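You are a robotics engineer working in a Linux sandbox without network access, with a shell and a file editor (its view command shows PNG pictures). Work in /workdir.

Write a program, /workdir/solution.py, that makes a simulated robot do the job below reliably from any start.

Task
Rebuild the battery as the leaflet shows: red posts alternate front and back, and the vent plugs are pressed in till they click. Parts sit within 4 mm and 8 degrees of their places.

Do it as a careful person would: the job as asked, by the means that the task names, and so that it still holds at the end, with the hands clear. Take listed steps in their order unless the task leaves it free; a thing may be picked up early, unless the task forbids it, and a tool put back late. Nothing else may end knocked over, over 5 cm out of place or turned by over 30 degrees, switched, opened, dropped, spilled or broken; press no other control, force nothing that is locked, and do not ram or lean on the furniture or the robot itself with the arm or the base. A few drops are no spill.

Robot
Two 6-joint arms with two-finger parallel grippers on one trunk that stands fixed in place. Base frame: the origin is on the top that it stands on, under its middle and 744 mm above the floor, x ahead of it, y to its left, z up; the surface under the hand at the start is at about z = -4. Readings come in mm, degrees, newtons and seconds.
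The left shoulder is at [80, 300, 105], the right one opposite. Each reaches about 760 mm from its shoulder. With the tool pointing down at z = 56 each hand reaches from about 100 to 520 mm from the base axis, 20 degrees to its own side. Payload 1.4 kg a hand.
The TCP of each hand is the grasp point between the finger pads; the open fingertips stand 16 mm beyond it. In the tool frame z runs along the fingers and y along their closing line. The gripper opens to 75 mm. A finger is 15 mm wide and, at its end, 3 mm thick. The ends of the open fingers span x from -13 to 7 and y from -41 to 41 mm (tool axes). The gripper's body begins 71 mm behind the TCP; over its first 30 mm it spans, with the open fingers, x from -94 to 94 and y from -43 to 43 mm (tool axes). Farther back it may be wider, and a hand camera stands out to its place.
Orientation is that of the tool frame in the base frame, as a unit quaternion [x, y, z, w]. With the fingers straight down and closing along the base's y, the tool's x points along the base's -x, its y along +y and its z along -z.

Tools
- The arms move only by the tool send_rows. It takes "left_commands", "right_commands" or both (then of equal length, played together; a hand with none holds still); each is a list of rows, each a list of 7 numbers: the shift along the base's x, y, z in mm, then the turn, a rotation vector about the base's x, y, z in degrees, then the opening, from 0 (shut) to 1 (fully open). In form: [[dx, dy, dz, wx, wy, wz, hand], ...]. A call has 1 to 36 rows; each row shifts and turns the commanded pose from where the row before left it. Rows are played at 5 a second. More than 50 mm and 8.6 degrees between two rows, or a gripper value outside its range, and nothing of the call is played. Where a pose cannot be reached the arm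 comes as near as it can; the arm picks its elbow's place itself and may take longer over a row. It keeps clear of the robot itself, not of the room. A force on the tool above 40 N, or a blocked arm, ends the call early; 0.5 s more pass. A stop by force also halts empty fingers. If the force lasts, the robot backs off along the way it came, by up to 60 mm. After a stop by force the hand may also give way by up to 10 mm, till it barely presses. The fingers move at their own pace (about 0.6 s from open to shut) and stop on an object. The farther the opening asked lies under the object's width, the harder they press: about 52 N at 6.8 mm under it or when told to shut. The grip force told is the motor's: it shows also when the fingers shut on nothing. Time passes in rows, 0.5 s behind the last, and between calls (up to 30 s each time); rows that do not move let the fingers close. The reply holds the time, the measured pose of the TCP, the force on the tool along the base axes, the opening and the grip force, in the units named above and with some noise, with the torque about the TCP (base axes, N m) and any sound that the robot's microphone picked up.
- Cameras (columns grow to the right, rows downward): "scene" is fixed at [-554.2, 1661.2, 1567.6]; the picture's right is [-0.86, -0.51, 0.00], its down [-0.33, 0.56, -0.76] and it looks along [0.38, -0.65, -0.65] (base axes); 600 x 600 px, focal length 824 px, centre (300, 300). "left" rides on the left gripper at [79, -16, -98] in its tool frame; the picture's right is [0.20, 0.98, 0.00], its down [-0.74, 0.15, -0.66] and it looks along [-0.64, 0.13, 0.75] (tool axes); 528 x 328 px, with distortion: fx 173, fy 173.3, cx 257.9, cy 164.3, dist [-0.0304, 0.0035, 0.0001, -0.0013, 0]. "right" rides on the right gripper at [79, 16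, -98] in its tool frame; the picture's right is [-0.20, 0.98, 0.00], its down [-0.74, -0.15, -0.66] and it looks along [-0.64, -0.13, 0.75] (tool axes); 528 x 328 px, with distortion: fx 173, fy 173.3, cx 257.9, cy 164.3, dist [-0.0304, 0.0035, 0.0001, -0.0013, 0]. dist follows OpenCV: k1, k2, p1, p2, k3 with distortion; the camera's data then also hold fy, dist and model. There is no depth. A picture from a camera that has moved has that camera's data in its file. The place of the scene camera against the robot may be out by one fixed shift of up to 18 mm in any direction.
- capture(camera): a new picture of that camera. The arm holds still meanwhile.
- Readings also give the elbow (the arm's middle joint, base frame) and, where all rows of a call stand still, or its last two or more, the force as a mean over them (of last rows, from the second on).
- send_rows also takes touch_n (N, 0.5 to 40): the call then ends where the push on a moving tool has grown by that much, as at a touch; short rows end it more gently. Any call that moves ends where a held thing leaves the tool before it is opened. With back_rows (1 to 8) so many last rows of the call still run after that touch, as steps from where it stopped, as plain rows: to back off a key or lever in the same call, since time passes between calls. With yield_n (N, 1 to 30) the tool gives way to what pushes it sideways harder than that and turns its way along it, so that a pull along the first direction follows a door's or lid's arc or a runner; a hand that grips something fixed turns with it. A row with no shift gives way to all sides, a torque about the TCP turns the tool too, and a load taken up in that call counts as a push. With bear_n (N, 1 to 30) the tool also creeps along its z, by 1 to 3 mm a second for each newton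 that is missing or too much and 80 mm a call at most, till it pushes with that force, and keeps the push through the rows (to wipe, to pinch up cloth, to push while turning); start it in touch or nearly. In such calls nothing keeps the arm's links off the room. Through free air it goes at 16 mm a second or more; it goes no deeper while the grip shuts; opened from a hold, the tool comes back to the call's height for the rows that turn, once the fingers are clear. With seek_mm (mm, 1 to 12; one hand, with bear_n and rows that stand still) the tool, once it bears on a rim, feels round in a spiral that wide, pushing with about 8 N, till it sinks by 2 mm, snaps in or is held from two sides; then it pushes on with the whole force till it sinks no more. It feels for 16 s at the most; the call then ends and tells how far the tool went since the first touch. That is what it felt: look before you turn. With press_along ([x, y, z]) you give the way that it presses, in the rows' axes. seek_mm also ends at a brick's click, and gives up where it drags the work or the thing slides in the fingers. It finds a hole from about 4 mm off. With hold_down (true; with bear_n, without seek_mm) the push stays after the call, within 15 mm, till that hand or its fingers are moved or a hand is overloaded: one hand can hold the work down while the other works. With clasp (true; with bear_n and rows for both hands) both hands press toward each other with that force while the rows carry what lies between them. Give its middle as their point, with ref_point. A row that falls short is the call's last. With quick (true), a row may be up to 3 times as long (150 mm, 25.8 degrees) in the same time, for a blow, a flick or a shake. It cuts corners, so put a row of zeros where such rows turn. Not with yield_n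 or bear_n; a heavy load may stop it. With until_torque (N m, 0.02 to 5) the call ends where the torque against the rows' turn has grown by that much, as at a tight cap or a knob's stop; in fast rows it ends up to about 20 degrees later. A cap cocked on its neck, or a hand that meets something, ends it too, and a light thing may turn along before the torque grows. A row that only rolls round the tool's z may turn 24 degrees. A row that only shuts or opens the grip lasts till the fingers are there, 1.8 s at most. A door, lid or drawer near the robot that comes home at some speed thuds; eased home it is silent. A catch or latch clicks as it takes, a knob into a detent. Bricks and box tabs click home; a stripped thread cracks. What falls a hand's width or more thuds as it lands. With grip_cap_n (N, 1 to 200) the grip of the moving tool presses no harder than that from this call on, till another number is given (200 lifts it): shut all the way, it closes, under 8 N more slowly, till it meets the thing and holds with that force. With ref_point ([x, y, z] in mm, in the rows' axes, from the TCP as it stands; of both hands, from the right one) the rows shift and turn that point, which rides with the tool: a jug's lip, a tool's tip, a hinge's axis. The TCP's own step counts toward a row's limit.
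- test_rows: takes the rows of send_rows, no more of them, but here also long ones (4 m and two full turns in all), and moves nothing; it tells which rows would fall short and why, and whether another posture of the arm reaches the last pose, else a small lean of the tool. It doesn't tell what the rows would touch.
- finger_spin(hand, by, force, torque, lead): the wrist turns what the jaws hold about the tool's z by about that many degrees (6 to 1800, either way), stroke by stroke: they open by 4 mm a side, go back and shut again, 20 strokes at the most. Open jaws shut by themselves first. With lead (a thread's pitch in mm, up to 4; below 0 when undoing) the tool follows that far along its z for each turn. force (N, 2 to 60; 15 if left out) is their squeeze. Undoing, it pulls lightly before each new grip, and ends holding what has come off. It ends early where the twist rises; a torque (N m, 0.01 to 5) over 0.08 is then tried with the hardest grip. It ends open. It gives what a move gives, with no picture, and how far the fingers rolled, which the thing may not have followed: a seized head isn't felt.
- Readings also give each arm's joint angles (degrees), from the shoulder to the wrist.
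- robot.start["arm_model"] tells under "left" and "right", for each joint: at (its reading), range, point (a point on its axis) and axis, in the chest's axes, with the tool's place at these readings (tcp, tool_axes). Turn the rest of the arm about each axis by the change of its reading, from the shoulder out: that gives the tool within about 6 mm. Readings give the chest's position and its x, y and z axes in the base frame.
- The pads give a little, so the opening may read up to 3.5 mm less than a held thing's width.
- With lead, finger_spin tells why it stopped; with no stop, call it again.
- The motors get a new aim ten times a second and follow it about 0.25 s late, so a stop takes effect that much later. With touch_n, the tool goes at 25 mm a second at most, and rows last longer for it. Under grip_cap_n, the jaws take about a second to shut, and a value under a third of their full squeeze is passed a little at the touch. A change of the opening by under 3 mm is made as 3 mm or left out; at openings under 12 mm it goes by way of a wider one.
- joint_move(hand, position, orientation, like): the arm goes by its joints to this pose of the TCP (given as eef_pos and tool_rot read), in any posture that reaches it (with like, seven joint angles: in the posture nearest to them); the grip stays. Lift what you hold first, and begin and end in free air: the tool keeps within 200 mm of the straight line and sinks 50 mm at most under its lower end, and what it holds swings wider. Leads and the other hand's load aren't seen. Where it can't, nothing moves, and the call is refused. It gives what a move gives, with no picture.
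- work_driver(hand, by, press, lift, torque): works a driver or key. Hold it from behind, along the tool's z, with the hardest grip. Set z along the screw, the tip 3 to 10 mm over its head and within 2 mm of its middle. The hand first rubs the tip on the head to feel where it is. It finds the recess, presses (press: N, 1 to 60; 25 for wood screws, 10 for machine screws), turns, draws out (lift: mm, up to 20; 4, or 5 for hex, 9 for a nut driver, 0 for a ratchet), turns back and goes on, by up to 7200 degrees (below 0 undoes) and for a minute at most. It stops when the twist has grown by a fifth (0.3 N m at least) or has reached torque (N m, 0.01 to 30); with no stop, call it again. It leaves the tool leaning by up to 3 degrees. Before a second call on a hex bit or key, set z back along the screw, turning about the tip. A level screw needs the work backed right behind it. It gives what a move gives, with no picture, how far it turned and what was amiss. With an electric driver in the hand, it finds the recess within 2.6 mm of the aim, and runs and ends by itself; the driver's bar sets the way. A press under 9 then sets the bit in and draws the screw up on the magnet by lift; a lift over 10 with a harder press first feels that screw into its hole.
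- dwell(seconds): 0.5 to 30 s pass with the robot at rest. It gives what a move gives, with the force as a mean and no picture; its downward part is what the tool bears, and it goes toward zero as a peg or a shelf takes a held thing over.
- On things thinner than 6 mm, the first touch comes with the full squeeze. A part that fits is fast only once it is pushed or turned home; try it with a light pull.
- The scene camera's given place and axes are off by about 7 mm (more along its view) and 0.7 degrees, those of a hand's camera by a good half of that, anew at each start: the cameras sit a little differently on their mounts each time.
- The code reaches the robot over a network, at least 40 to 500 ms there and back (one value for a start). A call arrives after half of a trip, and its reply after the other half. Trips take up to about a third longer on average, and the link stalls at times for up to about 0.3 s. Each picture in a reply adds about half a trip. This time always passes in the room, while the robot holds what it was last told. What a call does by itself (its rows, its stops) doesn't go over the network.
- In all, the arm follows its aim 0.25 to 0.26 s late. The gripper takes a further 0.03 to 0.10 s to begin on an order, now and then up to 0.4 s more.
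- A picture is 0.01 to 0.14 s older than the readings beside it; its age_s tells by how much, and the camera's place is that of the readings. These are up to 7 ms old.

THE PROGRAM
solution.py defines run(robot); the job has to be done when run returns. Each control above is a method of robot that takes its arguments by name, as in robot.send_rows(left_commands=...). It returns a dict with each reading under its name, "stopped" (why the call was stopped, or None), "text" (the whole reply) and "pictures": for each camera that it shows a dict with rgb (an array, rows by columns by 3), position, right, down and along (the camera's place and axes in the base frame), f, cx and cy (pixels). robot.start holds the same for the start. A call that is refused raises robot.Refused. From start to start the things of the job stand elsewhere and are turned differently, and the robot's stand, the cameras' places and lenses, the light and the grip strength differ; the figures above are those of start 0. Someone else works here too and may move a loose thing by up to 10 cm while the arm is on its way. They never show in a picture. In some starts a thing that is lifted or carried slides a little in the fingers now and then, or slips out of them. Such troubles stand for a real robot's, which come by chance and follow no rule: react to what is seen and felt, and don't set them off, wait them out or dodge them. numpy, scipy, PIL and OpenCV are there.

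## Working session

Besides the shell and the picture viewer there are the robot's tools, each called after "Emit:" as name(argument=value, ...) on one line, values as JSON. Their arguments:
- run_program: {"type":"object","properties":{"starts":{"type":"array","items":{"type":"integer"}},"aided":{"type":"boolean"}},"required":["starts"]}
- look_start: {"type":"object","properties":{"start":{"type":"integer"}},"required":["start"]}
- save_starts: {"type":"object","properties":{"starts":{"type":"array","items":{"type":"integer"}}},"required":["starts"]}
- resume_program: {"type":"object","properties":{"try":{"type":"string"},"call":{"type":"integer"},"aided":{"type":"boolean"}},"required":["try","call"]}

Start 0 reads:
clock: 0.0
left_eef_pos: [397.9, 294.3, 129.2]
left_tool_rot: [0.0, 1.0, -0.005, -0.004]
left_wrist_force: [-0.2, -0.8, 0.1]
left_wrist_torque: [-0.01, 0.0, 0.06]
left_grip_width: 74.9
left_grip_force: 0.1
left_joint angles: [0.6, 25.3, 0.0, 72.6, 82.5, 89.4, 0.6]
left_elbow: [193.0, 299.0, 343.9]
right_eef_pos: [396.7, -293.5, 124.3]
right_tool_rot: [0.001, 1.0, 0.007, -0.008]
right_wrist_force: [0.8, 0.6, 0.8]
right_wrist_torque: [0.02, 0.01, 0.0]
right_grip_width: 74.9
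right_grip_force: 0.1
right_joint angles: [0.6, 25.4, 0.0, 73.8, 81.8, 89.2, 0.7]
right_elbow: [192.9, -299.0, 343.9]
chest position: [0.0, 0.0, 105.0]
chest axes: [[1.0, 0.0, 0.0], [0.0, 1.0, 0.0], [0.0, 0.0, 1.0]]
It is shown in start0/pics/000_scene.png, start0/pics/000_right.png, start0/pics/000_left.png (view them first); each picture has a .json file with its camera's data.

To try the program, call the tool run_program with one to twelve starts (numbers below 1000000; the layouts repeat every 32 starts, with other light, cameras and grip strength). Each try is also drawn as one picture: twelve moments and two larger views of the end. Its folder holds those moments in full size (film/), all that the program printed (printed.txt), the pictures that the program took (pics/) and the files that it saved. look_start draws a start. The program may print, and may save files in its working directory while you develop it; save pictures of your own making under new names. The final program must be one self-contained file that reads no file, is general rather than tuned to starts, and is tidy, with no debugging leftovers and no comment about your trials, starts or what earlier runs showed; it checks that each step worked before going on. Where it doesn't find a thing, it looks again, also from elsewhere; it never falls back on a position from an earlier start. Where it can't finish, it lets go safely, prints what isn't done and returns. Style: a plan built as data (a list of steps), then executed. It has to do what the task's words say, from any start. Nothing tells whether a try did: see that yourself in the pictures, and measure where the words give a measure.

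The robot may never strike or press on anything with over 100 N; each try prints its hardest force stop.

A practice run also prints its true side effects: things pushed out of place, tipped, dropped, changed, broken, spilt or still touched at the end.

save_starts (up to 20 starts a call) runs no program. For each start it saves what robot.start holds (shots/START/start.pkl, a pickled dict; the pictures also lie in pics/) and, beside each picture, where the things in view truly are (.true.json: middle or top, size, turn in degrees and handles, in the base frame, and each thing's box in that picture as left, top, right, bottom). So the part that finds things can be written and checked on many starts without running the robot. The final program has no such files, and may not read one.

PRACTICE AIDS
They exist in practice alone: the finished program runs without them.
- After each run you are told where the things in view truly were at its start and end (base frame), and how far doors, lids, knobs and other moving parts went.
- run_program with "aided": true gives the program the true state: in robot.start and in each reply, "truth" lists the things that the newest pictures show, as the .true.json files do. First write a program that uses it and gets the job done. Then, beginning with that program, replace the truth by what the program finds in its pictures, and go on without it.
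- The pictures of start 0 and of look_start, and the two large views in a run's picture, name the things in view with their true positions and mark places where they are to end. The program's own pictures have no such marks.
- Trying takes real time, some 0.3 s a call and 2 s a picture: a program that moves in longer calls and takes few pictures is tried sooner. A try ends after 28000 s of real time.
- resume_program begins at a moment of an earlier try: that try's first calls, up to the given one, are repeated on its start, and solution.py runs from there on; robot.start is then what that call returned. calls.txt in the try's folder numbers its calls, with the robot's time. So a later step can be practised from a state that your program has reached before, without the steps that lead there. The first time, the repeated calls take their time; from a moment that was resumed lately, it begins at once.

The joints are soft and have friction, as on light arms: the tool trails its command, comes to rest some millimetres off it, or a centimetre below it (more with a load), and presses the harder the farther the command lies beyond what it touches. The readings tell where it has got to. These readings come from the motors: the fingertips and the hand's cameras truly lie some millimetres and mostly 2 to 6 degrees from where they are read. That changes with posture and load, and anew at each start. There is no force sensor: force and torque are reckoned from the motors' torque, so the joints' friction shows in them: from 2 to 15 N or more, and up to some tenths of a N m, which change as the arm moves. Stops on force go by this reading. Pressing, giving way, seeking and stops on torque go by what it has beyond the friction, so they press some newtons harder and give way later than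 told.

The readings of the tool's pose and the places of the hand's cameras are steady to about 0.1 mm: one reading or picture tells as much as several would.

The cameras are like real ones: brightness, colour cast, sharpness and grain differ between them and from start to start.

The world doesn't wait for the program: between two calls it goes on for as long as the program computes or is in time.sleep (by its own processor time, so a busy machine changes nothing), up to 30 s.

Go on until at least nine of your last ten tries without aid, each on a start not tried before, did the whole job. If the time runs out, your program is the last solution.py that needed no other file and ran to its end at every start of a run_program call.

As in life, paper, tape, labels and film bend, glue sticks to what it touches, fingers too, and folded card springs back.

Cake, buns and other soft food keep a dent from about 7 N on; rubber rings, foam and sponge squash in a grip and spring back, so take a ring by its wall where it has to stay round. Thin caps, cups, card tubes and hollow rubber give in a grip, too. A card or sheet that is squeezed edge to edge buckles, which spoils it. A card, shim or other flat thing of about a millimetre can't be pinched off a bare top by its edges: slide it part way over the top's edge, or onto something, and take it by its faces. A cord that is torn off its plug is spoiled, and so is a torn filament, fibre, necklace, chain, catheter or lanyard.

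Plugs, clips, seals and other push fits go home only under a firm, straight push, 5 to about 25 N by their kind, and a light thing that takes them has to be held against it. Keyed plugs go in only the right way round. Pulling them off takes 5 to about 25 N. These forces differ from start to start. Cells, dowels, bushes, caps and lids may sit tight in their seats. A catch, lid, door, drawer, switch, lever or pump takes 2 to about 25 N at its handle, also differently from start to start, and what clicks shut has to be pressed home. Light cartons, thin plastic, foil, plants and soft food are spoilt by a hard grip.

```bash
cd /workdir; ls -laR . | head -50; for f in start0/pics/*.json; do echo $f; cat $f; echo; done; nproc; free -g
```

```text
.:
total 16
drwxr-xr-x  4 agent agent 4096 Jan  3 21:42 .
drwxr-xr-x 22 root  root  4096 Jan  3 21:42 ..
drwxr-xr-x  2 agent agent 4096 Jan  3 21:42 pics
drwxr-xr-x  3 agent agent 4096 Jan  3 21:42 start0

./pics:
total 8
drwxr-xr-x 2 agent agent 4096 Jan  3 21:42 .
drwxr-xr-x 4 agent agent 4096 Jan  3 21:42 ..

./start0:
total 12
drwxr-xr-x 3 agent agent 4096 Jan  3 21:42 .
drwxr-xr-x 4 agent agent 4096 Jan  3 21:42 ..
drwxr-xr-x 2 agent agent 4096 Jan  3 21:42 pics

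./start0/pics:
total 1132
drwxr-xr-x 2 agent agent   4096 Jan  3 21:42 .
drwxr-xr-x 3 agent agent   4096 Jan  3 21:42 ..
-rw-r--r-- 1 agent agent    275 Jan  1  1970 000_left.json
-rw-r--r-- 1 agent agent 281948 Jan  1  1970 000_left.png
-rw-r--r-- 1 agent agent    276 Jan  1  1970 000_right.json
-rw-r--r-- 1 agent agent 226714 Jan  1  1970 000_right.png
-rw-r--r-- 1 agent agent    198 Jan  1  1970 000_scene.json
-rw-r--r-- 1 agent agent 626144 Jan  1  1970 000_scene.png
start0/pics/000_left.json
{"position": [318.7, 279.0, 227.2], "right": [-0.2033, 0.9791, -0.0099], "down": [0.7425, 0.1607, 0.6503], "along": [0.6383, 0.1248, -0.7596], "f": 173.0, "cx": 257.9, "cy": 164.3, "fy": 173.3, "dist": [-0.0304, 0.0035, 0.0001, -0.0013, 0], "model": "radial", "age_s": 0.034}
start0/pics/000_right.json
{"position": [320.6, -278.4, 223.8], "right": [0.2037, 0.9789, 0.0096], "down": [0.7486, -0.1621, 0.6429], "along": [0.6309, -0.1238, -0.7658], "f": 173.0, "cx": 257.9, "cy": 164.3, "fy": 173.3, "dist": [-0.0304, 0.0035, 0.0001, -0.0013, 0], "model": "radial", "age_s": 0.039}
start0/pics/000_scene.json
{"position": [-554.2, 1661.2, 1567.6], "right": [-0.8627, -0.5057, 0.0], "down": [-0.3307, 0.5641, -0.7566], "along": [0.3826, -0.6527, -0.6539], "f": 824.2, "cx": 300.0, "cy": 300.0, "age_s": 0.04}
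2
               total        used        free      shared  buff/cache   available
Mem:               3           0           3           0           0           3
Swap:              0           0           0
```

View /workdir/start0/pics/000_scene.png

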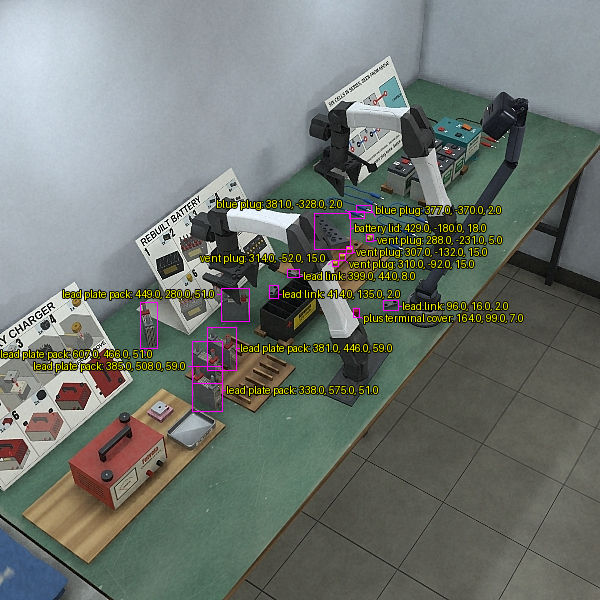

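View /workdir/start0/pics/000_right.png

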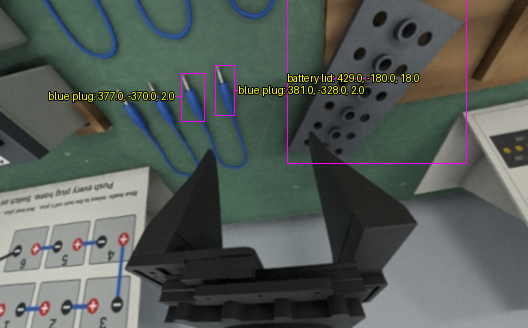

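View /workdir/start0/pics/000_left.png

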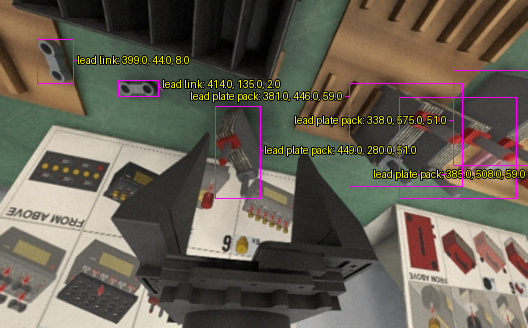

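Emit:
save_starts(starts=[0,1,2,3,4,5,6,7,8,9,10,11,12,13,14,15])

```text
shots/0: start.pkl, pics/000_scene.true.json, pics/000_right.true.json, pics/000_left.true.json
shots/1: start.pkl, pics/000_scene.true.json, pics/000_right.true.json, pics/000_left.true.json
shots/2: start.pkl, pics/000_scene.true.json, pics/000_right.true.json, pics/000_left.true.json
shots/3: start.pkl, pics/000_scene.true.json, pics/000_right.true.json, pics/000_left.true.json
shots/4: start.pkl, pics/000_scene.true.json, pics/000_right.true.json, pics/000_left.true.json
shots/5: start.pkl, pics/000_scene.true.json, pics/000_right.true.json, pics/000_left.true.json
shots/6: start.pkl, pics/000_scene.true.json, pics/000_right.true.json, pics/000_left.true.json
shots/7: start.pkl, pics/000_scene.true.json, pics/000_right.true.json, pics/000_left.true.json
shots/8: start.pkl, pics/000_scene.true.json, pics/000_right.true.json, pics/000_left.true.json
shots/9: start.pkl, pics/000_scene.true.json, pics/000_right.true.json, pics/000_left.true.json
shots/10: start.pkl, pics/000_scene.true.json, pics/000_right.true.json, pics/000_left.true.json
shots/11: start.pkl, pics/000_scene.true.json, pics/000_right.true.json, pics/000_left.true.json
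shots/12: start.pkl, pics/000_scene.true.json, pics/000_right.true.json, pics/000_left.true.json
shots/13: start.pkl, pics/000_scene.true.json, pics/000_right.true.json, pics/000_left.true.json
shots/14: start.pkl, pics/000_scene.true.json, pics/000_right.true.json, pics/000_left.true.json
shots/15: start.pkl, pics/000_scene.true.json, pics/000_right.true.json, pics/000_left.true.json
```

Emit:
look_start(start=1)

```text
clock: 0.0
left_eef_pos: [397.3, 295.1, 126.0]
left_tool_rot: [-0.001, 1.0, -0.003, -0.005]
left_wrist_force: [-0.2, 0.1, 0.6]
left_wrist_torque: [-0.01, 0.01, 0.03]
left_grip_width: 75.0
left_grip_force: 0.2
left_joint angles: [0.6, 25.3, 0.0, 73.4, 81.9, 89.7, 0.7]
left_elbow: [193.1, 299.0, 344.2]
right_eef_pos: [396.2, -294.8, 128.7]
right_tool_rot: [-0.012, 1.0, 0.007, -0.014]
right_wrist_force: [0.1, 0.0, 0.2]
right_wrist_torque: [-0.01, -0.04, -0.02]
right_grip_width: 75.0
right_grip_force: 0.1
right_joint angles: [0.6, 26.1, 0.0, 71.8, 83.7, 89.2, -0.8]
right_elbow: [196.1, -299.2, 341.9]
chest position: [-0.1, -0.1, 105.0]
chest axes: [[1.0, 0.0, 0.0], [0.0, 1.0, 0.0], [0.0, 0.0, 1.0]]
pictures: runs/002_start1/pics/000_scene.png, runs/002_start1/pics/000_right.png, runs/002_start1/pics/000_left.png
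```

```bash
cd /workdir; ls -R shots/0; for f in shots/0/pics/*.true.json; do echo $f; cat $f; echo; done; python3 -c "
import pickle
d=pickle.load(open('shots/0/start.pkl','rb'))
for k,v in d.items():
    if k=='pictures':
        for c,p in v.items(): print(c,{a:(b if a!='rgb' else b.shape) for a,b in p.items()})
    else: print(k,v)
"; python3 -c "import cv2,numpy,scipy,sys;print(cv2.__version__,numpy.__version__,scipy.__version__,sys.version)"; pip list 2>/dev/null; which gcc g++ cc clang
```

```text
shots/0:
pics
start.pkl

shots/0/pics:
000_left.json
000_left.png
000_left.true.json
000_right.json
000_right.png
000_right.true.json
000_scene.json
000_scene.png
000_scene.true.json
shots/0/pics/000_left.true.json
{"time_s": 0.0, "things": [{"name": "lead plate pack", "centre": [338.0, 575.0, 51.0], "size": [24.0, 76.0, 110.0], "yaw": 81.0, "tilt": 0, "foot_top_z": [-4.0, 106.0], "box": [453, 70, 531, 165]}, {"name": "lead plate pack", "centre": [449.0, 280.0, 51.0], "size": [24.0, 76.0, 110.0], "yaw": -58.0, "tilt": 0, "foot_top_z": [-4.0, 106.0], "box": [215, 106, 260, 198]}, {"name": "lead plate pack", "centre": [607.0, 466.0, 51.0], "size": [24.0, 76.0, 110.0], "yaw": 49.0, "tilt": 0, "foot_top_z": [-4.0, 106.0]}, {"name": "lead plate pack", "centre": [385.0, 508.0, 59.0], "size": [24.0, 76.0, 110.0], "yaw": -93.0, "tilt": 0, "foot_top_z": [4.0, 114.0], "box": [399, 97, 516, 198]}, {"name": "lead plate pack", "centre": [381.0, 446.0, 59.0], "size": [24.0, 76.0, 110.0], "yaw": -93.0, "tilt": 0, "foot_top_z": [4.0, 114.0], "box": [349, 83, 462, 186]}, {"name": "battery lid", "centre": [429.0, -180.0, 18.0], "size": [186.0, 93.0, 24.0], "yaw": 149.0, "tilt": 7, "foot_top_z": [-4.0, 40.0]}, {"name": "lead link", "centre": [399.0, 44.0, 8.0], "size": [45.0, 16.0, 11.0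], "yaw": 176.0, "tilt": 0, "foot_top_z": [2.0, 13.0], "box": [37, 39, 73, 83]}, {"name": "lead link", "centre": [414.0, 135.0, 2.0], "size": [45.0, 16.0, 11.0], "yaw": 100.0, "tilt": 0, "foot_top_z": [-4.0, 7.0], "box": [118, 80, 158, 96]}, {"name": "lead link", "centre": [96.0, 16.0, 2.0], "size": [45.0, 16.0, 11.0], "yaw": 57.0, "tilt": 0, "foot_top_z": [-4.0, 7.0]}, {"name": "plus terminal cover", "centre": [164.0, 99.0, 7.0], "size": [18.0, 18.0, 22.0], "yaw": -153.0, "tilt": 0, "foot_top_z": [-4.0, 19.0]}, {"name": "vent plug", "centre": [314.0, -52.0, 15.0], "size": [18.0, 18.0, 21.0], "yaw": 85.0, "tilt": 0, "foot_top_z": [4.0, 25.0]}, {"name": "vent plug", "centre": [310.0, -92.0, 15.0], "size": [18.0, 18.0, 21.0], "yaw": 85.0, "tilt": 0, "foot_top_z": [4.0, 25.0]}, {"name": "vent plug", "centre": [307.0, -132.0, 15.0], "size": [18.0, 18.0, 21.0], "yaw": 85.0, "tilt": 0, "foot_top_z": [4.0, 25.0]}, {"name": "vent plug", "centre": [288.0, -231.0, 5.0], "size": [18.0, 18.0, 21.0], "yaw": 175.0, "tilt": 90, "foot_top_z": [-7.0, 18.0]}, {"name": "blue plug", "centre": [381.0, -328.0, 2.0], "size": [12.0, 12.0, 58.0], "yaw": -95.0, "tilt": 90, "foot_top_z": [-4.0, 8.0]}, {"name": "blue plug", "centre": [377.0, -370.0, 2.0], "size": [12.0, 12.0, 58.0], "yaw": -95.0, "tilt": 90, "foot_top_z": [-4.0, 8.0]}]}
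shots/0/pics/000_right.true.json
{"time_s": 0.0, "things": [{"name": "lead plate pack", "centre": [338.0, 575.0, 51.0], "size": [24.0, 76.0, 110.0], "yaw": 81.0, "tilt": 0, "foot_top_z": [-4.0, 106.0]}, {"name": "lead plate pack", "centre": [449.0, 280.0, 51.0], "size": [24.0, 76.0, 110.0], "yaw": -58.0, "tilt": 0, "foot_top_z": [-4.0, 106.0]}, {"name": "lead plate pack", "centre": [607.0, 466.0, 51.0], "size": [24.0, 76.0, 110.0], "yaw": 49.0, "tilt": 0, "foot_top_z": [-4.0, 106.0]}, {"name": "lead plate pack", "centre": [385.0, 508.0, 59.0], "size": [24.0, 76.0, 110.0], "yaw": -93.0, "tilt": 0, "foot_top_z": [4.0, 114.0]}, {"name": "lead plate pack", "centre": [381.0, 446.0, 59.0], "size": [24.0, 76.0, 110.0], "yaw": -93.0, "tilt": 0, "foot_top_z": [4.0, 114.0]}, {"name": "battery lid", "centre": [429.0, -180.0, 18.0], "size": [186.0, 93.0, 24.0], "yaw": 149.0, "tilt": 7, "foot_top_z": [-4.0, 40.0], "box": [287, -12, 466, 163]}, {"name": "lead link", "centre": [399.0, 44.0, 8.0], "size": [45.0, 16.0, 11.0], "yaw": 176.0, "tilt": 0, "foot_top_z": [2.0, 13.0]}, {"name": "lead link", "centre": [414.0, 135.0, 2.0], "size": [45.0, 16.0, 11.0], "yaw": 100.0, "tilt": 0, "foot_top_z": [-4.0, 7.0]}, {"name": "lead link", "centre": [96.0, 16.0, 2.0], "size": [45.0, 16.0, 11.0], "yaw": 57.0, "tilt": 0, "foot_top_z": [-4.0, 7.0]}, {"name": "plus terminal cover", "centre": [164.0, 99.0, 7.0], "size": [18.0, 18.0, 22.0], "yaw": -153.0, "tilt": 0, "foot_top_z": [-4.0, 19.0]}, {"name": "vent plug", "centre": [314.0, -52.0, 15.0], "size": [18.0, 18.0, 21.0], "yaw": 85.0, "tilt": 0, "foot_top_z": [4.0, 25.0]}, {"name": "vent plug", "centre": [310.0, -92.0, 15.0], "size": [18.0, 18.0, 21.0], "yaw": 85.0, "tilt": 0, "foot_top_z": [4.0, 25.0]}, {"name": "vent plug", "centre": [307.0, -132.0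, 15.0], "size": [18.0, 18.0, 21.0], "yaw": 85.0, "tilt": 0, "foot_top_z": [4.0, 25.0]}, {"name": "vent plug", "centre": [288.0, -231.0, 5.0], "size": [18.0, 18.0, 21.0], "yaw": 175.0, "tilt": 90, "foot_top_z": [-7.0, 18.0]}, {"name": "blue plug", "centre": [381.0, -328.0, 2.0], "size": [12.0, 12.0, 58.0], "yaw": -95.0, "tilt": 90, "foot_top_z": [-4.0, 8.0], "box": [215, 65, 234, 115]}, {"name": "blue plug", "centre": [377.0, -370.0, 2.0], "size": [12.0, 12.0, 58.0], "yaw": -95.0, "tilt": 90, "foot_top_z": [-4.0, 8.0], "box": [181, 73, 204, 121]}]}
shots/0/pics/000_scene.true.json
{"time_s": 0.0, "things": [{"name": "lead plate pack", "centre": [338.0, 575.0, 51.0], "size": [24.0, 76.0, 110.0], "yaw": 81.0, "tilt": 0, "foot_top_z": [-4.0, 106.0], "box": [192, 366, 222, 411]}, {"name": "lead plate pack", "centre": [449.0, 280.0, 51.0], "size": [24.0, 76.0, 110.0], "yaw": -58.0, "tilt": 0, "foot_top_z": [-4.0, 106.0], "box": [221, 288, 249, 321]}, {"name": "lead plate pack", "centre": [607.0, 466.0, 51.0], "size": [24.0, 76.0, 110.0], "yaw": 49.0, "tilt": 0, "foot_top_z": [-4.0, 106.0], "box": [140, 302, 157, 348]}, {"name": "lead plate pack", "centre": [385.0, 508.0, 59.0], "size": [24.0, 76.0, 110.0], "yaw": -93.0, "tilt": 0, "foot_top_z": [4.0, 114.0], "box": [192, 341, 222, 383]}, {"name": "lead plate pack", "centre": [381.0, 446.0, 59.0], "size": [24.0, 76.0, 110.0], "yaw": -93.0, "tilt": 0, "foot_top_z": [4.0, 114.0], "box": [207, 327, 236, 370]}, {"name": "battery lid", "centre": [429.0, -180.0, 18.0], "size": [186.0, 93.0, 24.0], "yaw": 149.0, "tilt": 7, "foot_top_z": [-4.0, 40.0], "box": [314, 213, 350, 249]}, {"name": "lead link", "centre": [399.0, 44.0, 8.0], "size": [45.0, 16.0, 11.0], "yaw": 176.0, "tilt": 0, "foot_top_z": [2.0, 13.0], "box": [287, 269, 299, 277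]}, {"name": "lead link", "centre": [414.0, 135.0, 2.0], "size": [45.0, 16.0, 11.0], "yaw": 100.0, "tilt": 0, "foot_top_z": [-4.0, 7.0], "box": [269, 285, 278, 298]}, {"name": "lead link", "centre": [96.0, 16.0, 2.0], "size": [45.0, 16.0, 11.0], "yaw": 57.0, "tilt": 0, "foot_top_z": [-4.0, 7.0], "box": [383, 300, 398, 310]}, {"name": "plus terminal cover", "centre": [164.0, 99.0, 7.0], "size": [18.0, 18.0, 22.0], "yaw": -153.0, "tilt": 0, "foot_top_z": [-4.0, 19.0], "box": [353, 308, 359, 317]}, {"name": "vent plug", "centre": [314.0, -52.0, 15.0], "size": [18.0, 18.0, 21.0], "yaw": 85.0, "tilt": 0, "foot_top_z": [4.0, 25.0], "box": [332, 260, 338, 266]}, {"name": "vent plug", "centre": [310.0, -92.0, 15.0], "size": [18.0, 18.0, 21.0], "yaw": 85.0, "tilt": 0, "foot_top_z": [4.0, 25.0], "box": [339, 253, 345, 260]}, {"name": "vent plug", "centre": [307.0, -132.0, 15.0], "size": [18.0, 18.0, 21.0], "yaw": 85.0, "tilt": 0, "foot_top_z": [4.0, 25.0], "box": [346, 246, 352, 253]}, {"name": "vent plug", "centre": [288.0, -231.0, 5.0], "size": [18.0, 18.0, 21.0], "yaw": 175.0, "tilt": 90, "foot_top_z": [-7.0, 18.0], "box": [366, 234, 373, 241]}, {"name": "blue plug", "centre": [381.0, -328.0, 2.0], "size": [12.0, 12.0, 58.0], "yaw": -95.0, "tilt": 90, "foot_top_z": [-4.0, 8.0], "box": [349, 211, 364, 218]}, {"name": "blue plug", "centre": [377.0, -370.0, 2.0], "size": [12.0, 12.0, 58.0], "yaw": -95.0, "tilt": 90, "foot_top_z": [-4.0, 8.0], "box": [356, 205, 371, 212]}]}
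stopped None
text clock: 0.0
left_eef_pos: [397.9, 294.3, 129.2]
left_tool_rot: [0.0, 1.0, -0.005, -0.004]
left_wrist_force: [-0.2, -0.8, 0.1]
left_wrist_torque: [-0.01, 0.0, 0.06]
left_grip_width: 74.9
left_grip_force: 0.1
left_joint angles: [0.6, 25.3, 0.0, 72.6, 82.5, 89.4, 0.6]
left_elbow: [193.0, 299.0, 343.9]
right_eef_pos: [396.7, -293.5, 124.3]
right_tool_rot: [0.001, 1.0, 0.007, -0.008]
right_wrist_force: [0.8, 0.6, 0.8]
right_wrist_torque: [0.02, 0.01, 0.0]
right_grip_width: 74.9
right_grip_force: 0.1
right_joint angles: [0.6, 25.4, 0.0, 73.8, 81.8, 89.2, 0.7]
right_elbow: [192.9, -299.0, 343.9]
chest position: [0.0, 0.0, 105.0]
chest axes: [[1.0, 0.0, 0.0], [0.0, 1.0, 0.0], [0.0, 0.0, 1.0]]
clock 0.0
left_eef_pos [397.9, 294.3, 129.2]
left_tool_rot [0.0, 1.0, -0.005, -0.004]
left_wrist_force [-0.2, -0.8, 0.1]
left_wrist_torque [-0.01, 0.0, 0.06]
left_grip_width 74.9
left_grip_force 0.1
left_joint angles [0.6, 25.3, 0.0, 72.6, 82.5, 89.4, 0.6]
left_elbow [193.0, 299.0, 343.9]
right_eef_pos [396.7, -293.5, 124.3]
right_tool_rot [0.001, 1.0, 0.007, -0.008]
right_wrist_force [0.8, 0.6, 0.8]
right_wrist_torque [0.02, 0.01, 0.0]
right_grip_width 74.9
right_grip_force 0.1
right_joint angles [0.6, 25.4, 0.0, 73.8, 81.8, 89.2, 0.7]
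right_elbow [192.9, -299.0, 343.9]
chest position [0.0, 0.0, 105.0]
chest axes [[1.0, 0.0, 0.0], [0.0, 1.0, 0.0], [0.0, 0.0, 1.0]]
scene {'position': array([-554.2, 1661.2, 1567.6]), 'right': array([-0.8627, -0.5057,  0.    ]), 'down': array([-0.3307,  0.5641, -0.7566]), 'along': array([ 0.3826, -0.6527, -0.6539]), 'f': 824.2, 'cx': 300.0, 'cy': 300.0, 'age_s': 0.04, 'rgb': (600, 600, 3)}
right {'position': array([ 320.6, -278.4,  223.8]), 'right': array([0.2037, 0.9789, 0.0096]), 'down': array([ 0.7486, -0.1621,  0.6429]), 'along': array([ 0.6309, -0.1238, -0.7658]), 'f': 173.0, 'cx': 257.9, 'cy': 164.3, 'fy': 173.3, 'dist': array([-0.0304,  0.0035,  0.0001, -0.0013,  0.    ]), 'model': 'radial', 'age_s': 0.039, 'rgb': (328, 528, 3)}
left {'position': array([318.7, 279. , 227.2]), 'right': array([-0.2033,  0.9791, -0.0099]), 'down': array([0.7425, 0.1607, 0.6503]), 'along': array([ 0.6383,  0.1248, -0.7596]), 'f': 173.0, 'cx': 257.9, 'cy': 164.3, 'fy': 173.3, 'dist': array([-0.0304,  0.0035,  0.0001, -0.0013,  0.    ]), 'model': 'radial', 'age_s': 0.034, 'rgb': (328, 528, 3)}
arm_model {'left': {'at': [0.58, 25.29, 0.01, 72.65, 82.46, 89.39, 0.57], 'range': [[-148.0, 173.0], [-88.0, 118.0], [0.0, 0.0], [2.0, 175.0], [-88.0, 88.0], [2.0, 178.0], [-118.0, 118.0]], 'point': [[60.0, 300.0, -40.9], [80.0, 299.8, 0.0], [80.0, 299.8, 0.0], [192.8, 298.6, 238.7], [443.7, 296.1, 264.3], [482.7, 295.7, 190.0], [442.9, 295.8, 155.0]], 'axis': [[0.0, 0.0, -1.0], [0.0101, 1.0, 0.0], [0.0, 0.0, 0.0], [0.0101, 1.0, 0.0], [0.0101, 1.0, 0.0], [0.9999, -0.0101, -0.007], [0.0071, 0.0106, 0.9999]], 'slides': [False, False, False, False, False, False, False], 'tcp': [398.0, 294.4, 24.3], 'tool_axes': [[-1.0, 0.0002, 0.0071], [0.0001, 0.9999, -0.0106], [-0.0071, -0.0106, -0.9999]]}, 'right':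 {'at': [0.58, 25.39, 0.0, 73.79, 81.76, 89.18, 0.65], 'range': [[-148.0, 173.0], [-88.0, 118.0], [0.0, 0.0], [2.0, 175.0], [-88.0, 88.0], [2.0, 178.0], [-118.0, 118.0]], 'point': [[60.0, -300.0, -40.9], [80.0, -299.8, 0.0], [80.0, -299.8, 0.0], [193.2, -298.6, 238.5], [444.6, -296.1, 258.7], [482.9, -295.7, 184.0], [442.8, -295.6, 149.4]], 'axis': [[0.0, 0.0, 1.0], [-0.0101, 0.9999, 0.0], [0.0, 0.0, 0.0], [-0.0101, 0.9999, 0.0], [-0.0101, 0.9999, 0.0], [-0.9998, -0.0101, 0.0164], [-0.0165, 0.0141, -0.9998]], 'slides': [False, False, False, False, False, False, False], 'tcp': [396.7, -293.7, 19.2], 'tool_axes': [[-0.9999, 0.0013, 0.0165], [0.0015, 0.9999, 0.0141], [-0.0165, 0.0141, -0.9998]]}}
4.12.0 2.3.5 1.16.1 3.13.15 (main, Aug  5 2026, 12:25:43) [GCC 15.3.0]which: no gcc in (/usr/local/sbin:/usr/local/bin:/usr/sbin:/usr/bin:/sbin:/bin)
which: no g++ in (/usr/local/sbin:/usr/local/bin:/usr/sbin:/usr/bin:/sbin:/bin)
which: no cc in (/usr/local/sbin:/usr/local/bin:/usr/sbin:/usr/bin:/sbin:/bin)
which: no clang in (/usr/local/sbin:/usr/local/bin:/usr/sbin:/usr/bin:/sbin:/bin)
```

View /workdir/runs/002_start1/pics/000_scene.png

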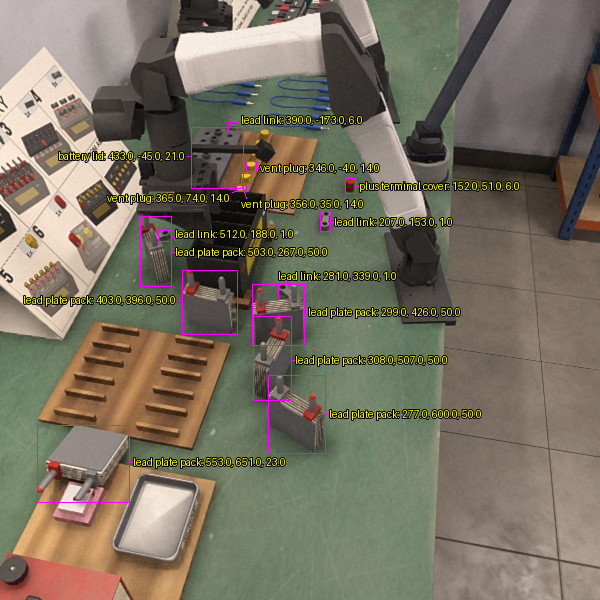

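Emit:
save_starts(starts=[16,17,18,19,20,21,22,23,24,25,26,27,28,29,30,31])

```text
shots/16: start.pkl, pics/000_scene.true.json, pics/000_right.true.json, pics/000_left.true.json
shots/17: start.pkl, pics/000_scene.true.json, pics/000_right.true.json, pics/000_left.true.json
shots/18: start.pkl, pics/000_scene.true.json, pics/000_right.true.json, pics/000_left.true.json
shots/19: start.pkl, pics/000_scene.true.json, pics/000_right.true.json, pics/000_left.true.json
shots/20: start.pkl, pics/000_scene.true.json, pics/000_right.true.json, pics/000_left.true.json
shots/21: start.pkl, pics/000_scene.true.json, pics/000_right.true.json, pics/000_left.true.json
shots/22: start.pkl, pics/000_scene.true.json, pics/000_right.true.json, pics/000_left.true.json
shots/23: start.pkl, pics/000_scene.true.json, pics/000_right.true.json, pics/000_left.true.json
shots/24: start.pkl, pics/000_scene.true.json, pics/000_right.true.json, pics/000_left.true.json
shots/25: start.pkl, pics/000_scene.true.json, pics/000_right.true.json, pics/000_left.true.json
shots/26: start.pkl, pics/000_scene.true.json, pics/000_right.true.json, pics/000_left.true.json
shots/27: start.pkl, pics/000_scene.true.json, pics/000_right.true.json, pics/000_left.true.json
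shots/28: start.pkl, pics/000_scene.true.json, pics/000_right.true.json, pics/000_left.true.json
shots/29: start.pkl, pics/000_scene.true.json, pics/000_right.true.json, pics/000_left.true.json
shots/30: start.pkl, pics/000_scene.true.json, pics/000_right.true.json, pics/000_left.true.json
shots/31: start.pkl, pics/000_scene.true.json, pics/000_right.true.json, pics/000_left.true.json
```

```bash
cd /workdir; mkdir -p dev view; cat > dev/listall.py <<'E'
import json,sys,glob
for s in range(32):
    try: t=json.load(open(f'shots/{s}/pics/000_scene.true.json'))
    except: continue
    c=json.load(open(f'shots/{s}/pics/000_scene.json'))
    print('== start',s,c['position'],c['f'])
    for th in t['things']:
        ex={k:v for k,v in th.items() if k not in('name','centre','size','yaw','tilt','foot_top_z','box')}
        print('  ',th['name'],[int(x) for x in th.get('centre',[])],th.get('yaw'),th.get('tilt'),ex or '')
E
python3 dev/listall.py | head -130
```

```text
== start 0 [-554.2, 1661.2, 1567.6] 824.2
   lead plate pack [338, 575, 51] 81.0 0 
   lead plate pack [449, 280, 51] -58.0 0 
   lead plate pack [607, 466, 51] 49.0 0 
   lead plate pack [385, 508, 59] -93.0 0 
   lead plate pack [381, 446, 59] -93.0 0 
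   battery lid [429, -180, 18] 149.0 7 
   lead link [399, 44, 8] 176.0 0 
   lead link [414, 135, 2] 100.0 0 
   lead link [96, 16, 2] 57.0 0 
   plus terminal cover [164, 99, 7] -153.0 0 
   vent plug [314, -52, 15] 85.0 0 
   vent plug [310, -92, 15] 85.0 0 
   vent plug [307, -132, 15] 85.0 0 
   vent plug [288, -231, 5] 175.0 90 
   blue plug [381, -328, 2] -95.0 90 
   blue plug [377, -370, 2] -95.0 90 
== start 1 [300.8, 1055.7, 757.1] 626.0
   lead plate pack [277, 600, 50] -127.0 0 
   lead plate pack [553, 651, 23] 77.0 72 
   lead plate pack [308, 507, 50] -25.0 0 
   lead plate pack [403, 396, 50] 71.0 0 
   lead plate pack [503, 267, 50] 21.0 0 
   lead plate pack [299, 426, 50] 97.0 0 
   battery lid [433, -45, 21] -103.0 0 
   lead link [512, 188, 1] -152.0 0 
   lead link [207, 153, 1] 81.0 0 
   lead link [281, 339, 1] 129.0 0 
   lead link [546, -48, 1] -19.0 0 
   lead link [390, -173, 6] -83.0 14 
   plus terminal cover [152, 51, 6] -135.0 0 
   vent plug [365, 74, 14] 77.0 0 
   vent plug [356, 35, 14] 77.0 0 
   vent plug [346, -4, 14] 77.0 0 
== start 2 [-116.5, 312.2, 845.8] 726.0
   lead plate pack [323, 201, 54] 170.0 0 
   lead plate pack [185, 228, 51] 106.0 8 
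   lead plate pack [187, 6, 46] -137.0 0 
   lead plate pack [509, 249, 46] 67.0 0 
   lead plate pack [433, 32, 46] 79.0 0 
   lead plate pack [353, 52, 18] -115.0 73 
   battery lid [441, -412, 17] 84.0 0 
   lead link [144, -279, -4] -103.0 0 
   lead link [413, -41, -4] -162.0 0 
   lead link [182, -97, -4] 174.0 0 
   lead link [246, -372, 2] 116.0 0 
   lead link [172, -372, -4] -82.0 0 
   plus terminal cover [450, -230, 8] 36.0 0 
   vent plug [421, -89, 1] 90.0 0 
   vent plug [349, -294, 9] 92.0 0 
   vent plug [350, -334, 9] 92.0 0 
== start 3 [-713.8, -891.3, 1198.0] 824.2
   lead plate pack [184, 313, 15] -15.0 90 
   lead plate pack [317, 473, 59] 162.0 0 
   lead plate pack [158, 133, 51] -64.0 0 
   lead plate pack [409, 281, 51] -74.0 0 
   lead plate pack [93, 490, 51] 169.0 0 
   lead plate pack [357, 346, 55] -149.0 8 
   battery lid [414, 10, 20] 83.0 7 
   lead link [421, -253, 2] 153.0 0 
   lead link [159, -60, 2] 99.0 0 
   lead link [218, -68, 8] 112.0 0 
   lead link [381, 166, 2] -135.0 0 
   lead link [60, -102, 2] 61.0 0 
   plus terminal cover [180, 30, 7] -172.0 0 
   vent plug [302, 83, 7] -117.0 0 
   vent plug [320, -14, 15] 92.0 0 
   vent plug [322, -54, 15] 92.0 0 
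== start 4 [-582.9, -614.0, 1056.1] 824.2
   lead plate pack [439, 168, 45] -109.0 0 
   lead plate pack [527, 364, 45] 40.0 0 
   lead plate pack [208, 222, 45] 173.0 0 
   lead plate pack [395, 322, 53] -98.0 0 
   lead plate pack [420, 90, 45] 116.0 0 
   lead plate pack [340, 212, 51] -13.0 9 
   battery lid [395, -227, 16] -96.0 0 
   lead link [250, -154, 2] 113.0 0 
   lead link [183, 2, -4] -70.0 0 
   lead link [438, 27, -4] 8.0 0 
   lead link [477, -391, -4] -70.0 0 
   lead link [446, -44, -4] 144.0 0 
   plus terminal cover [114, 21, 2] -135.0 0 
   vent plug [311, -118, 9] 84.0 0 
   vent plug [307, -158, 9] 84.0 0 
   vent plug [299, -237, 9] 84.0 0 
== start 5 [-483.8, 737.5, 1508.0] 824.2
   lead plate pack [477, 402, 47] -21.0 0 
   lead plate pack [307, 228, 47] 107.0 0 
   lead plate pack [395, 178, 47] 110.0 0 
   lead plate pack [426, 290, 4] 9.0 90 
   lead plate pack [100, 47, 47] -78.0 0 
   lead plate pack [228, 336, 55] -175.0 0 
   battery lid [456, -170, 18] -79.0 0 
   lead link [183, -79, -2] 134.0 0 
   lead link [386, 87, -2] 110.0 0 
   lead link [192, -242, -2] -105.0 0 
   lead link [354, -332, 2] 102.0 11 
   lead link [260, -47, -2] -162.0 0 
   plus terminal cover [304, -353, 1] -179.0 88 
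   vent plug [299, -80, 7] -82.0 90 
   vent plug [352, -129, 11] 101.0 0 
   vent plug [360, -169, 11] 101.0 0 
== start 6 [-54.2, 434.1, 867.6] 744.8
   lead plate pack [511, 10, 19] -3.0 71 
   lead plate pack [350, 83, 54] 3.0 0 
   lead plate pack [198, -101, 46] -83.0 0 
   lead plate pack [430, -76, 46] -118.0 0 
   lead plate pack [161, -9, 46] 55.0 0 
   lead plate pack [128, 78, 46] -179.0 0 
   battery lid [531, -463, 7] -12.0 2 
   lead link [456, -344, 2] 51.0 0 
   lead link [445, -252, -4] -3.0 0 
   lead link [139, -444, -4] -168.0 0 
   lead link [152, -264, -4] -137.0 0 
   lead link [204, -460, -4] -45.0 0 
   plus terminal cover [437, -289, 2] 96.0 0 
   vent plug [342, -349, 9] 90.0 0 
   vent plug [342, -389, 9] 90.0 0 
   vent plug [343, -429, 9] 90.0 0 
== start 7 [60.5, 408.3, 969.2] 764.1
   lead plate pack [73, -136, 52] -99.0 0 
   lead plate pack [478, -48, 18] 178.0 80 
   lead plate pack [404, -135, 52] 97.0 0 
   lead plate pack [314, 63, 60] -41.0 0 
   lead plate pack [407, 19, 60] 92.0 0 
   lead plate pack [383, -320, 52] -171.0 0 
   battery lid [457, -576, 21] 0.0 8 
   lead link [126, -251, 3] 105.0 0 
   lead link [405, -229, 3] 158.0 0 
   lead link [277, -481, 9] 92.0 0 Traceback (most recent call last):
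  File "/workdir/dev/listall.py", line 9, in <module>
    print('  ',th['name'],[int(x) for x in th.get('centre',[])],th.get('yaw'),th.get('tilt'),ex or '')
    ~~~~~^^^^^^^^^^^^^^^^^^^^^^^^^^^^^^^^^^^^^^^^^^^^^^^^^^^^^^^^^^^^^^^^^^^^^^^^^^^^^^^^^^^^^^^^^^^^^
BrokenPipeError: [Errno 32] Broken pipe
```

```bash
cd /workdir; cat > dev/mont.py <<'E'
import cv2,sys,numpy as np
def mont(files,out,cols,scale=1.0,labels=None):
    ims=[cv2.imread(f) if isinstance(f,str) else f for f in files]
    ims=[cv2.resize(i,None,fx=scale,fy=scale,interpolation=cv2.INTER_CUBIC if scale>1 else cv2.INTER_AREA) for i in ims]
    h=max(i.shape[0] for i in ims); w=max(i.shape[1] for i in ims)
    rows=(len(ims)+cols-1)//cols
    o=np.zeros((rows*h,cols*w,3),np.uint8)
    for k,i in enumerate(ims):
        r,c=divmod(k,cols); o[r*h:r*h+i.shape[0],c*w:c*w+i.shape[1]]=i
        lab=labels[k] if labels else (files[k][-28:] if isinstance(files[k],str) else str(k))
        cv2.putText(o,lab,(c*w+3,r*h+14),0,0.45,(0,255,255),1)
    cv2.imwrite(out,o)
if __name__=='__main__':
    mont(sys.argv[4:],sys.argv[1],int(sys.argv[2]),float(sys.argv[3]))
E
python3 dev/mont.py view/a.png 3 1 shots/{2,6,7,8,9,10}/pics/000_scene.png; python3 dev/listall.py | grep "=="
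```

```text
== start 0 [-554.2, 1661.2, 1567.6] 824.2
== start 1 [300.8, 1055.7, 757.1] 626.0
== start 2 [-116.5, 312.2, 845.8] 726.0
== start 3 [-713.8, -891.3, 1198.0] 824.2
== start 4 [-582.9, -614.0, 1056.1] 824.2
== start 5 [-483.8, 737.5, 1508.0] 824.2
== start 6 [-54.2, 434.1, 867.6] 744.8
== start 7 [60.5, 408.3, 969.2] 764.1
== start 8 [238.0, -956.8, 428.2] 608.9
== start 9 [-377.5, 1035.2, 1103.5] 711.8
== start 10 [-101.2, -452.6, 726.4] 549.6
== start 11 [-479.2, -536.4, 955.3] 824.2
== start 12 [-104.2, -405.9, 901.6] 639.6
== start 13 [-213.7, -445.2, 762.2] 797.7
== start 14 [-6.8, -73.0, 1107.9] 598.6
== start 15 [133.7, -1002.6, 351.5] 596.9
== start 16 [-86.5, 321.9, 924.8] 516.2
== start 17 [-332.2, -357.5, 1322.3] 824.2
== start 18 [-86.6, 983.4, 1325.0] 749.0
== start 19 [-485.8, -307.8, 427.5] 713.5
== start 20 [67.1, 192.5, 1140.9] 566.3
== start 21 [-250.6, -1177.7, 411.9] 748.0
== start 22 [-125.6, 442.1, 864.2] 581.4
== start 23 [156.6, 1823.3, 800.2] 824.2
== start 24 [-59.7, 447.0, 891.9] 602.6
== start 25 [85.4, -1411.9, 599.4] 824.2
== start 26 [113.9, -1462.6, 465.7] 731.5
== start 27 [177.7, -1537.0, 435.4] 754.9
== start 28 [-413.2, -349.0, 654.5] 669.2
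== start 29 [-64.3, -516.5, 768.5] 537.0
== start 30 [214.9, 1058.6, 659.8] 504.2
== start 31 [-89.2, -458.1, 816.1] 656.5
```

View /workdir/view/a.png

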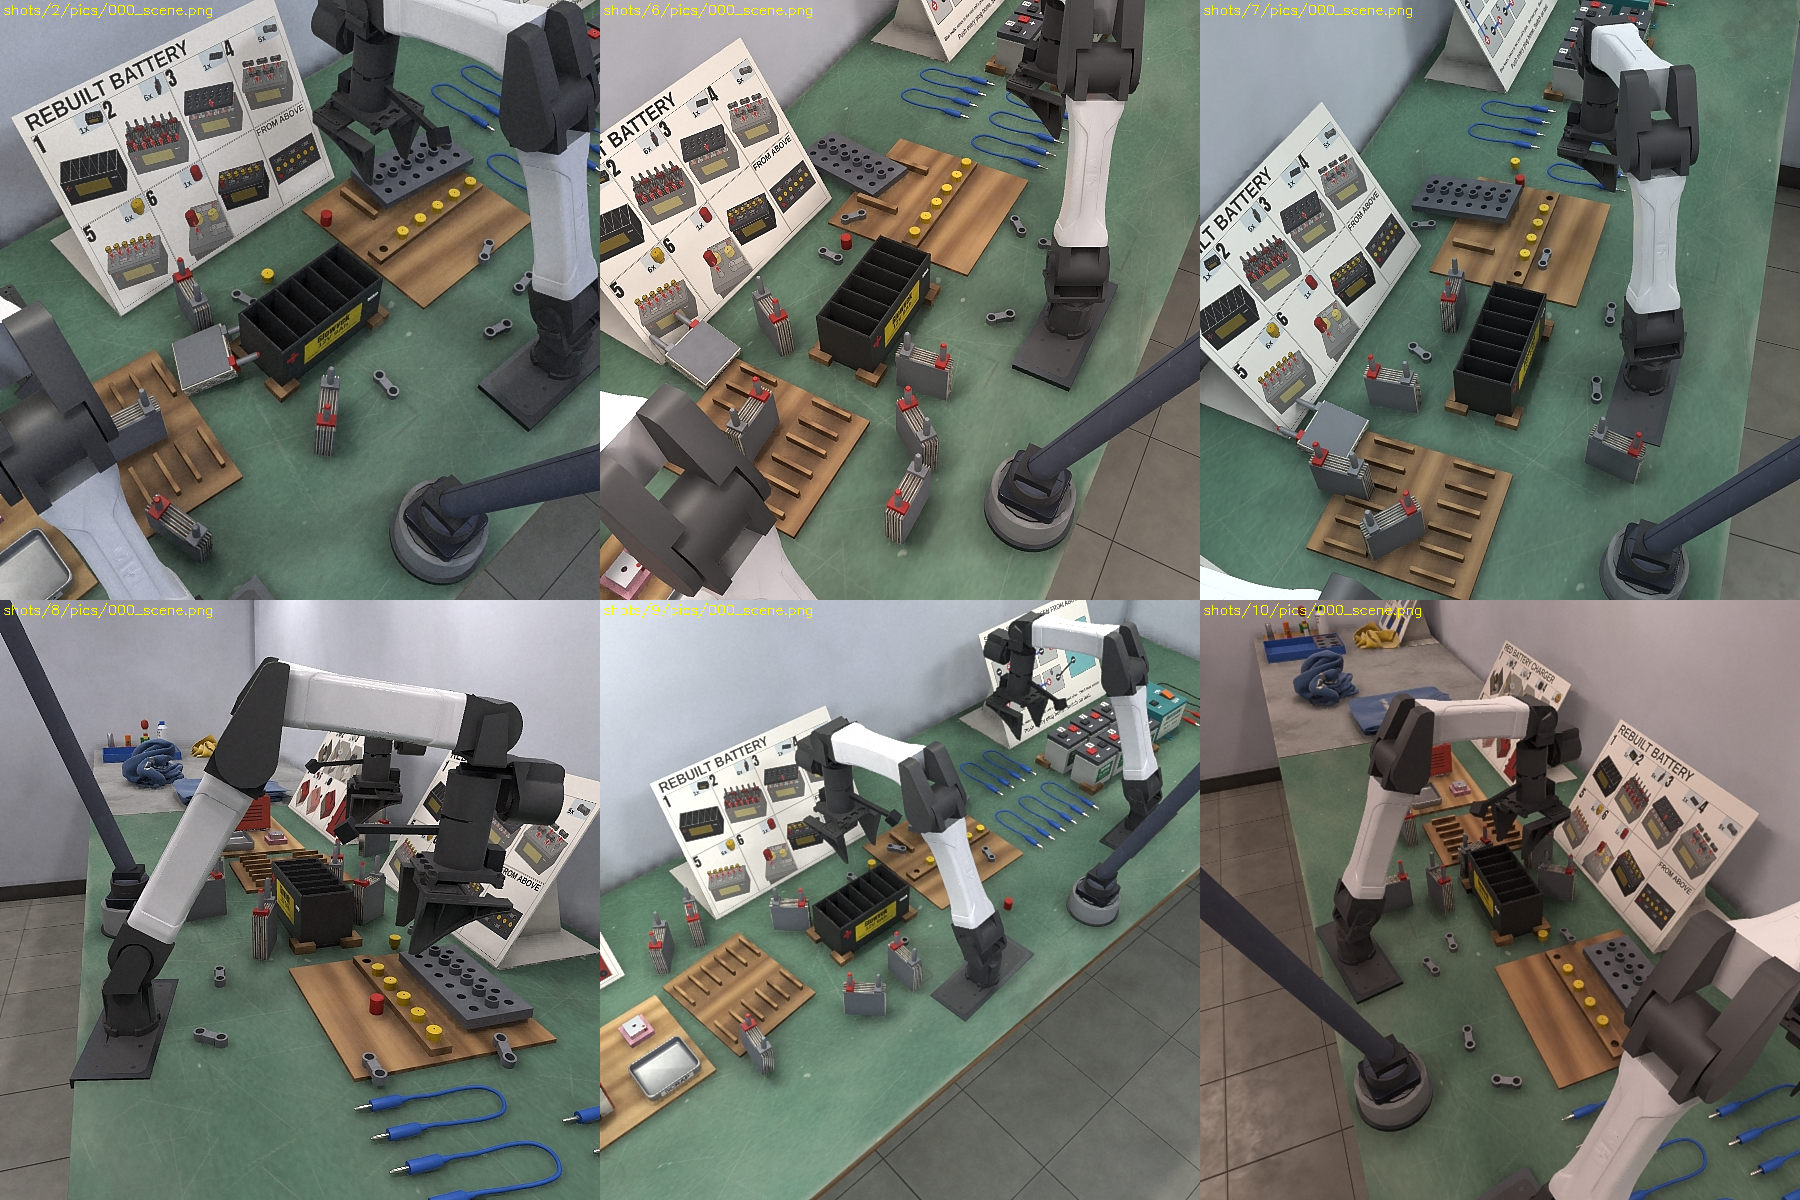

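```bash
cd /workdir; python3 dev/mont.py view/a.png 3 1 shots/{11,12,13,14,16,20}/pics/000_scene.png;python3 dev/mont.py view/b.png 3 1 shots/{19,22,24,28,29,31}/pics/000_scene.png; python3 dev/listall.py | awk '/==/{print; next} {n=$NF; if (n+0>0) print}' | tr '\n' ';' | sed 's/== /\n/g; s/lead //g; s/   //g'
```

```text
start 0 [-554.2, 1661.2, 1567.6] 824.2;battery lid [429, -180, 18] 149.0 7 ;vent plug [288, -231, 5] 175.0 90 ;blue plug [381, -328, 2] -95.0 90 ;blue plug [377, -370, 2] -95.0 90 ;
start 1 [300.8, 1055.7, 757.1] 626.0;plate pack [553, 651, 23] 77.0 72 ;link [390, -173, 6] -83.0 14 ;
start 2 [-116.5, 312.2, 845.8] 726.0;plate pack [185, 228, 51] 106.0 8 ;plate pack [353, 52, 18] -115.0 73 ;
start 3 [-713.8, -891.3, 1198.0] 824.2;plate pack [184, 313, 15] -15.0 90 ;plate pack [357, 346, 55] -149.0 8 ;battery lid [414, 10, 20] 83.0 7 ;
start 4 [-582.9, -614.0, 1056.1] 824.2;plate pack [340, 212, 51] -13.0 9 ;
start 5 [-483.8, 737.5, 1508.0] 824.2;plate pack [426, 290, 4] 9.0 90 ;link [354, -332, 2] 102.0 11 ;plus terminal cover [304, -353, 1] -179.0 88 ;vent plug [299, -80, 7] -82.0 90 ;
start 6 [-54.2, 434.1, 867.6] 744.8;plate pack [511, 10, 19] -3.0 71 ;battery lid [531, -463, 7] -12.0 2 ;
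start 7 [60.5, 408.3, 969.2] 764.1;plate pack [478, -48, 18] 178.0 80 ;battery lid [457, -576, 21] 0.0 8 ;vent plug [292, -361, 10] -48.0 143 ;
start 8 [238.0, -956.8, 428.2] 608.9;link [500, -382, 8] 91.0 12 ;link [346, -412, 9] 104.0 1 ;
start 9 [-377.5, 1035.2, 1103.5] 711.8;plate pack [227, 714, 58] 80.0 8 ;battery lid [421, 5, 23] 112.0 7 ;
start 10 [-101.2, -452.6, 726.4] 549.6;link [411, 119, 2] -99.0 9 ;
start 11 [-479.2, -536.4, 955.3] 824.2;plate pack [558, 629, 28] 78.0 72 ;battery lid [456, -155, 23] -52.0 7 ;
start 12 [-104.2, -405.9, 901.6] 639.6;vent plug [333, -6, 10] 5.0 180 ;
start 13 [-213.7, -445.2, 762.2] 797.7;plate pack [498, 361, 10] -133.0 90 ;link [316, 146, 8] -134.0 13 ;link [233, 28, 7] -75.0 14 ;
start 14 [-6.8, -73.0, 1107.9] 598.6;link [268, -264, 3] 7.0 12 ;
start 15 [133.7, -1002.6, 351.5] 596.9;plate pack [435, 325, 7] -166.0 90 ;battery lid [224, -355, 12] 11.0 3 ;link [528, -417, 4] 167.0 10 ;link [259, -526, 3] -111.0 12 ;
start 16 [-86.5, 321.9, 924.8] 516.2;
start 17 [-332.2, -357.5, 1322.3] 824.2;battery lid [406, 330, 15] -91.0 5 ;link [420, 298, 6] 116.0 5 ;
start 18 [-86.6, 983.4, 1325.0] 749.0;plate pack [466, 615, 7] -2.0 90 ;battery lid [483, 122, 18] -155.0 7 ;
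start 19 [-485.8, -307.8, 427.5] 713.5;plate pack [457, 748, 18] -104.0 77 ;battery lid [450, 124, 19] 84.0 2 ;
start 20 [67.1, 192.5, 1140.9] 566.3;link [298, -173, -1] -14.0 90 ;
start 21 [-250.6, -1177.7, 411.9] 748.0;link [250, -117, 6] 71.0 10 ;
start 22 [-125.6, 442.1, 864.2] 581.4;plate pack [354, 7, 9] -74.0 90 ;battery lid [429, -506, 20] 1.0 7 ;vent plug [298, -243, 8] -16.0 180 ;
start 23 [156.6, 1823.3, 800.2] 824.2;plate pack [359, 685, 56] 67.0 8 ;link [465, 163, 5] -173.0 18 ;vent plug [394, 192, 5] 177.0 90 ;
start 24 [-59.7, 447.0, 891.9] 602.6;
start 25 [85.4, -1411.9, 599.4] 824.2;plate pack [155, 117, 7] 6.0 94 ;plate pack [275, 233, 14] 96.0 79 ;link [413, -307, 0] -1.0 26 ;vent plug [398, -347, 7] -90.0 90 ;
start 26 [113.9, -1462.6, 465.7] 731.5;
start 27 [177.7, -1537.0, 435.4] 754.9;battery lid [562, -568, 17] 176.0 7 ;link [524, -343, 4] 99.0 12 ;
start 28 [-413.2, -349.0, 654.5] 669.2;battery lid [419, -147, 17] 100.0 5 ;link [412, 105, 5] 169.0 31 ;link [214, 0, 4] -128.0 13 ;
start 29 [-64.3, -516.5, 768.5] 537.0;plate pack [423, 684, 50] -102.0 7 ;plate pack [301, 459, 31] 120.0 56 ;plate pack [138, 746, 17] 96.0 76 ;plate pack [381, 492, 50] 149.0 8 ;
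start 30 [214.9, 1058.6, 659.8] 504.2;plate pack [316, 658, 11] 132.0 90 ;battery lid [214, -81, 18] 65.0 7 ;link [439, -112, 10] 97.0 16 ;
start 31 [-89.2, -458.1, 816.1] 656.5;plate pack [363, 618, 18] -91.0 72 ;vent plug [351, 64, -1] 3.0 90 ;
```

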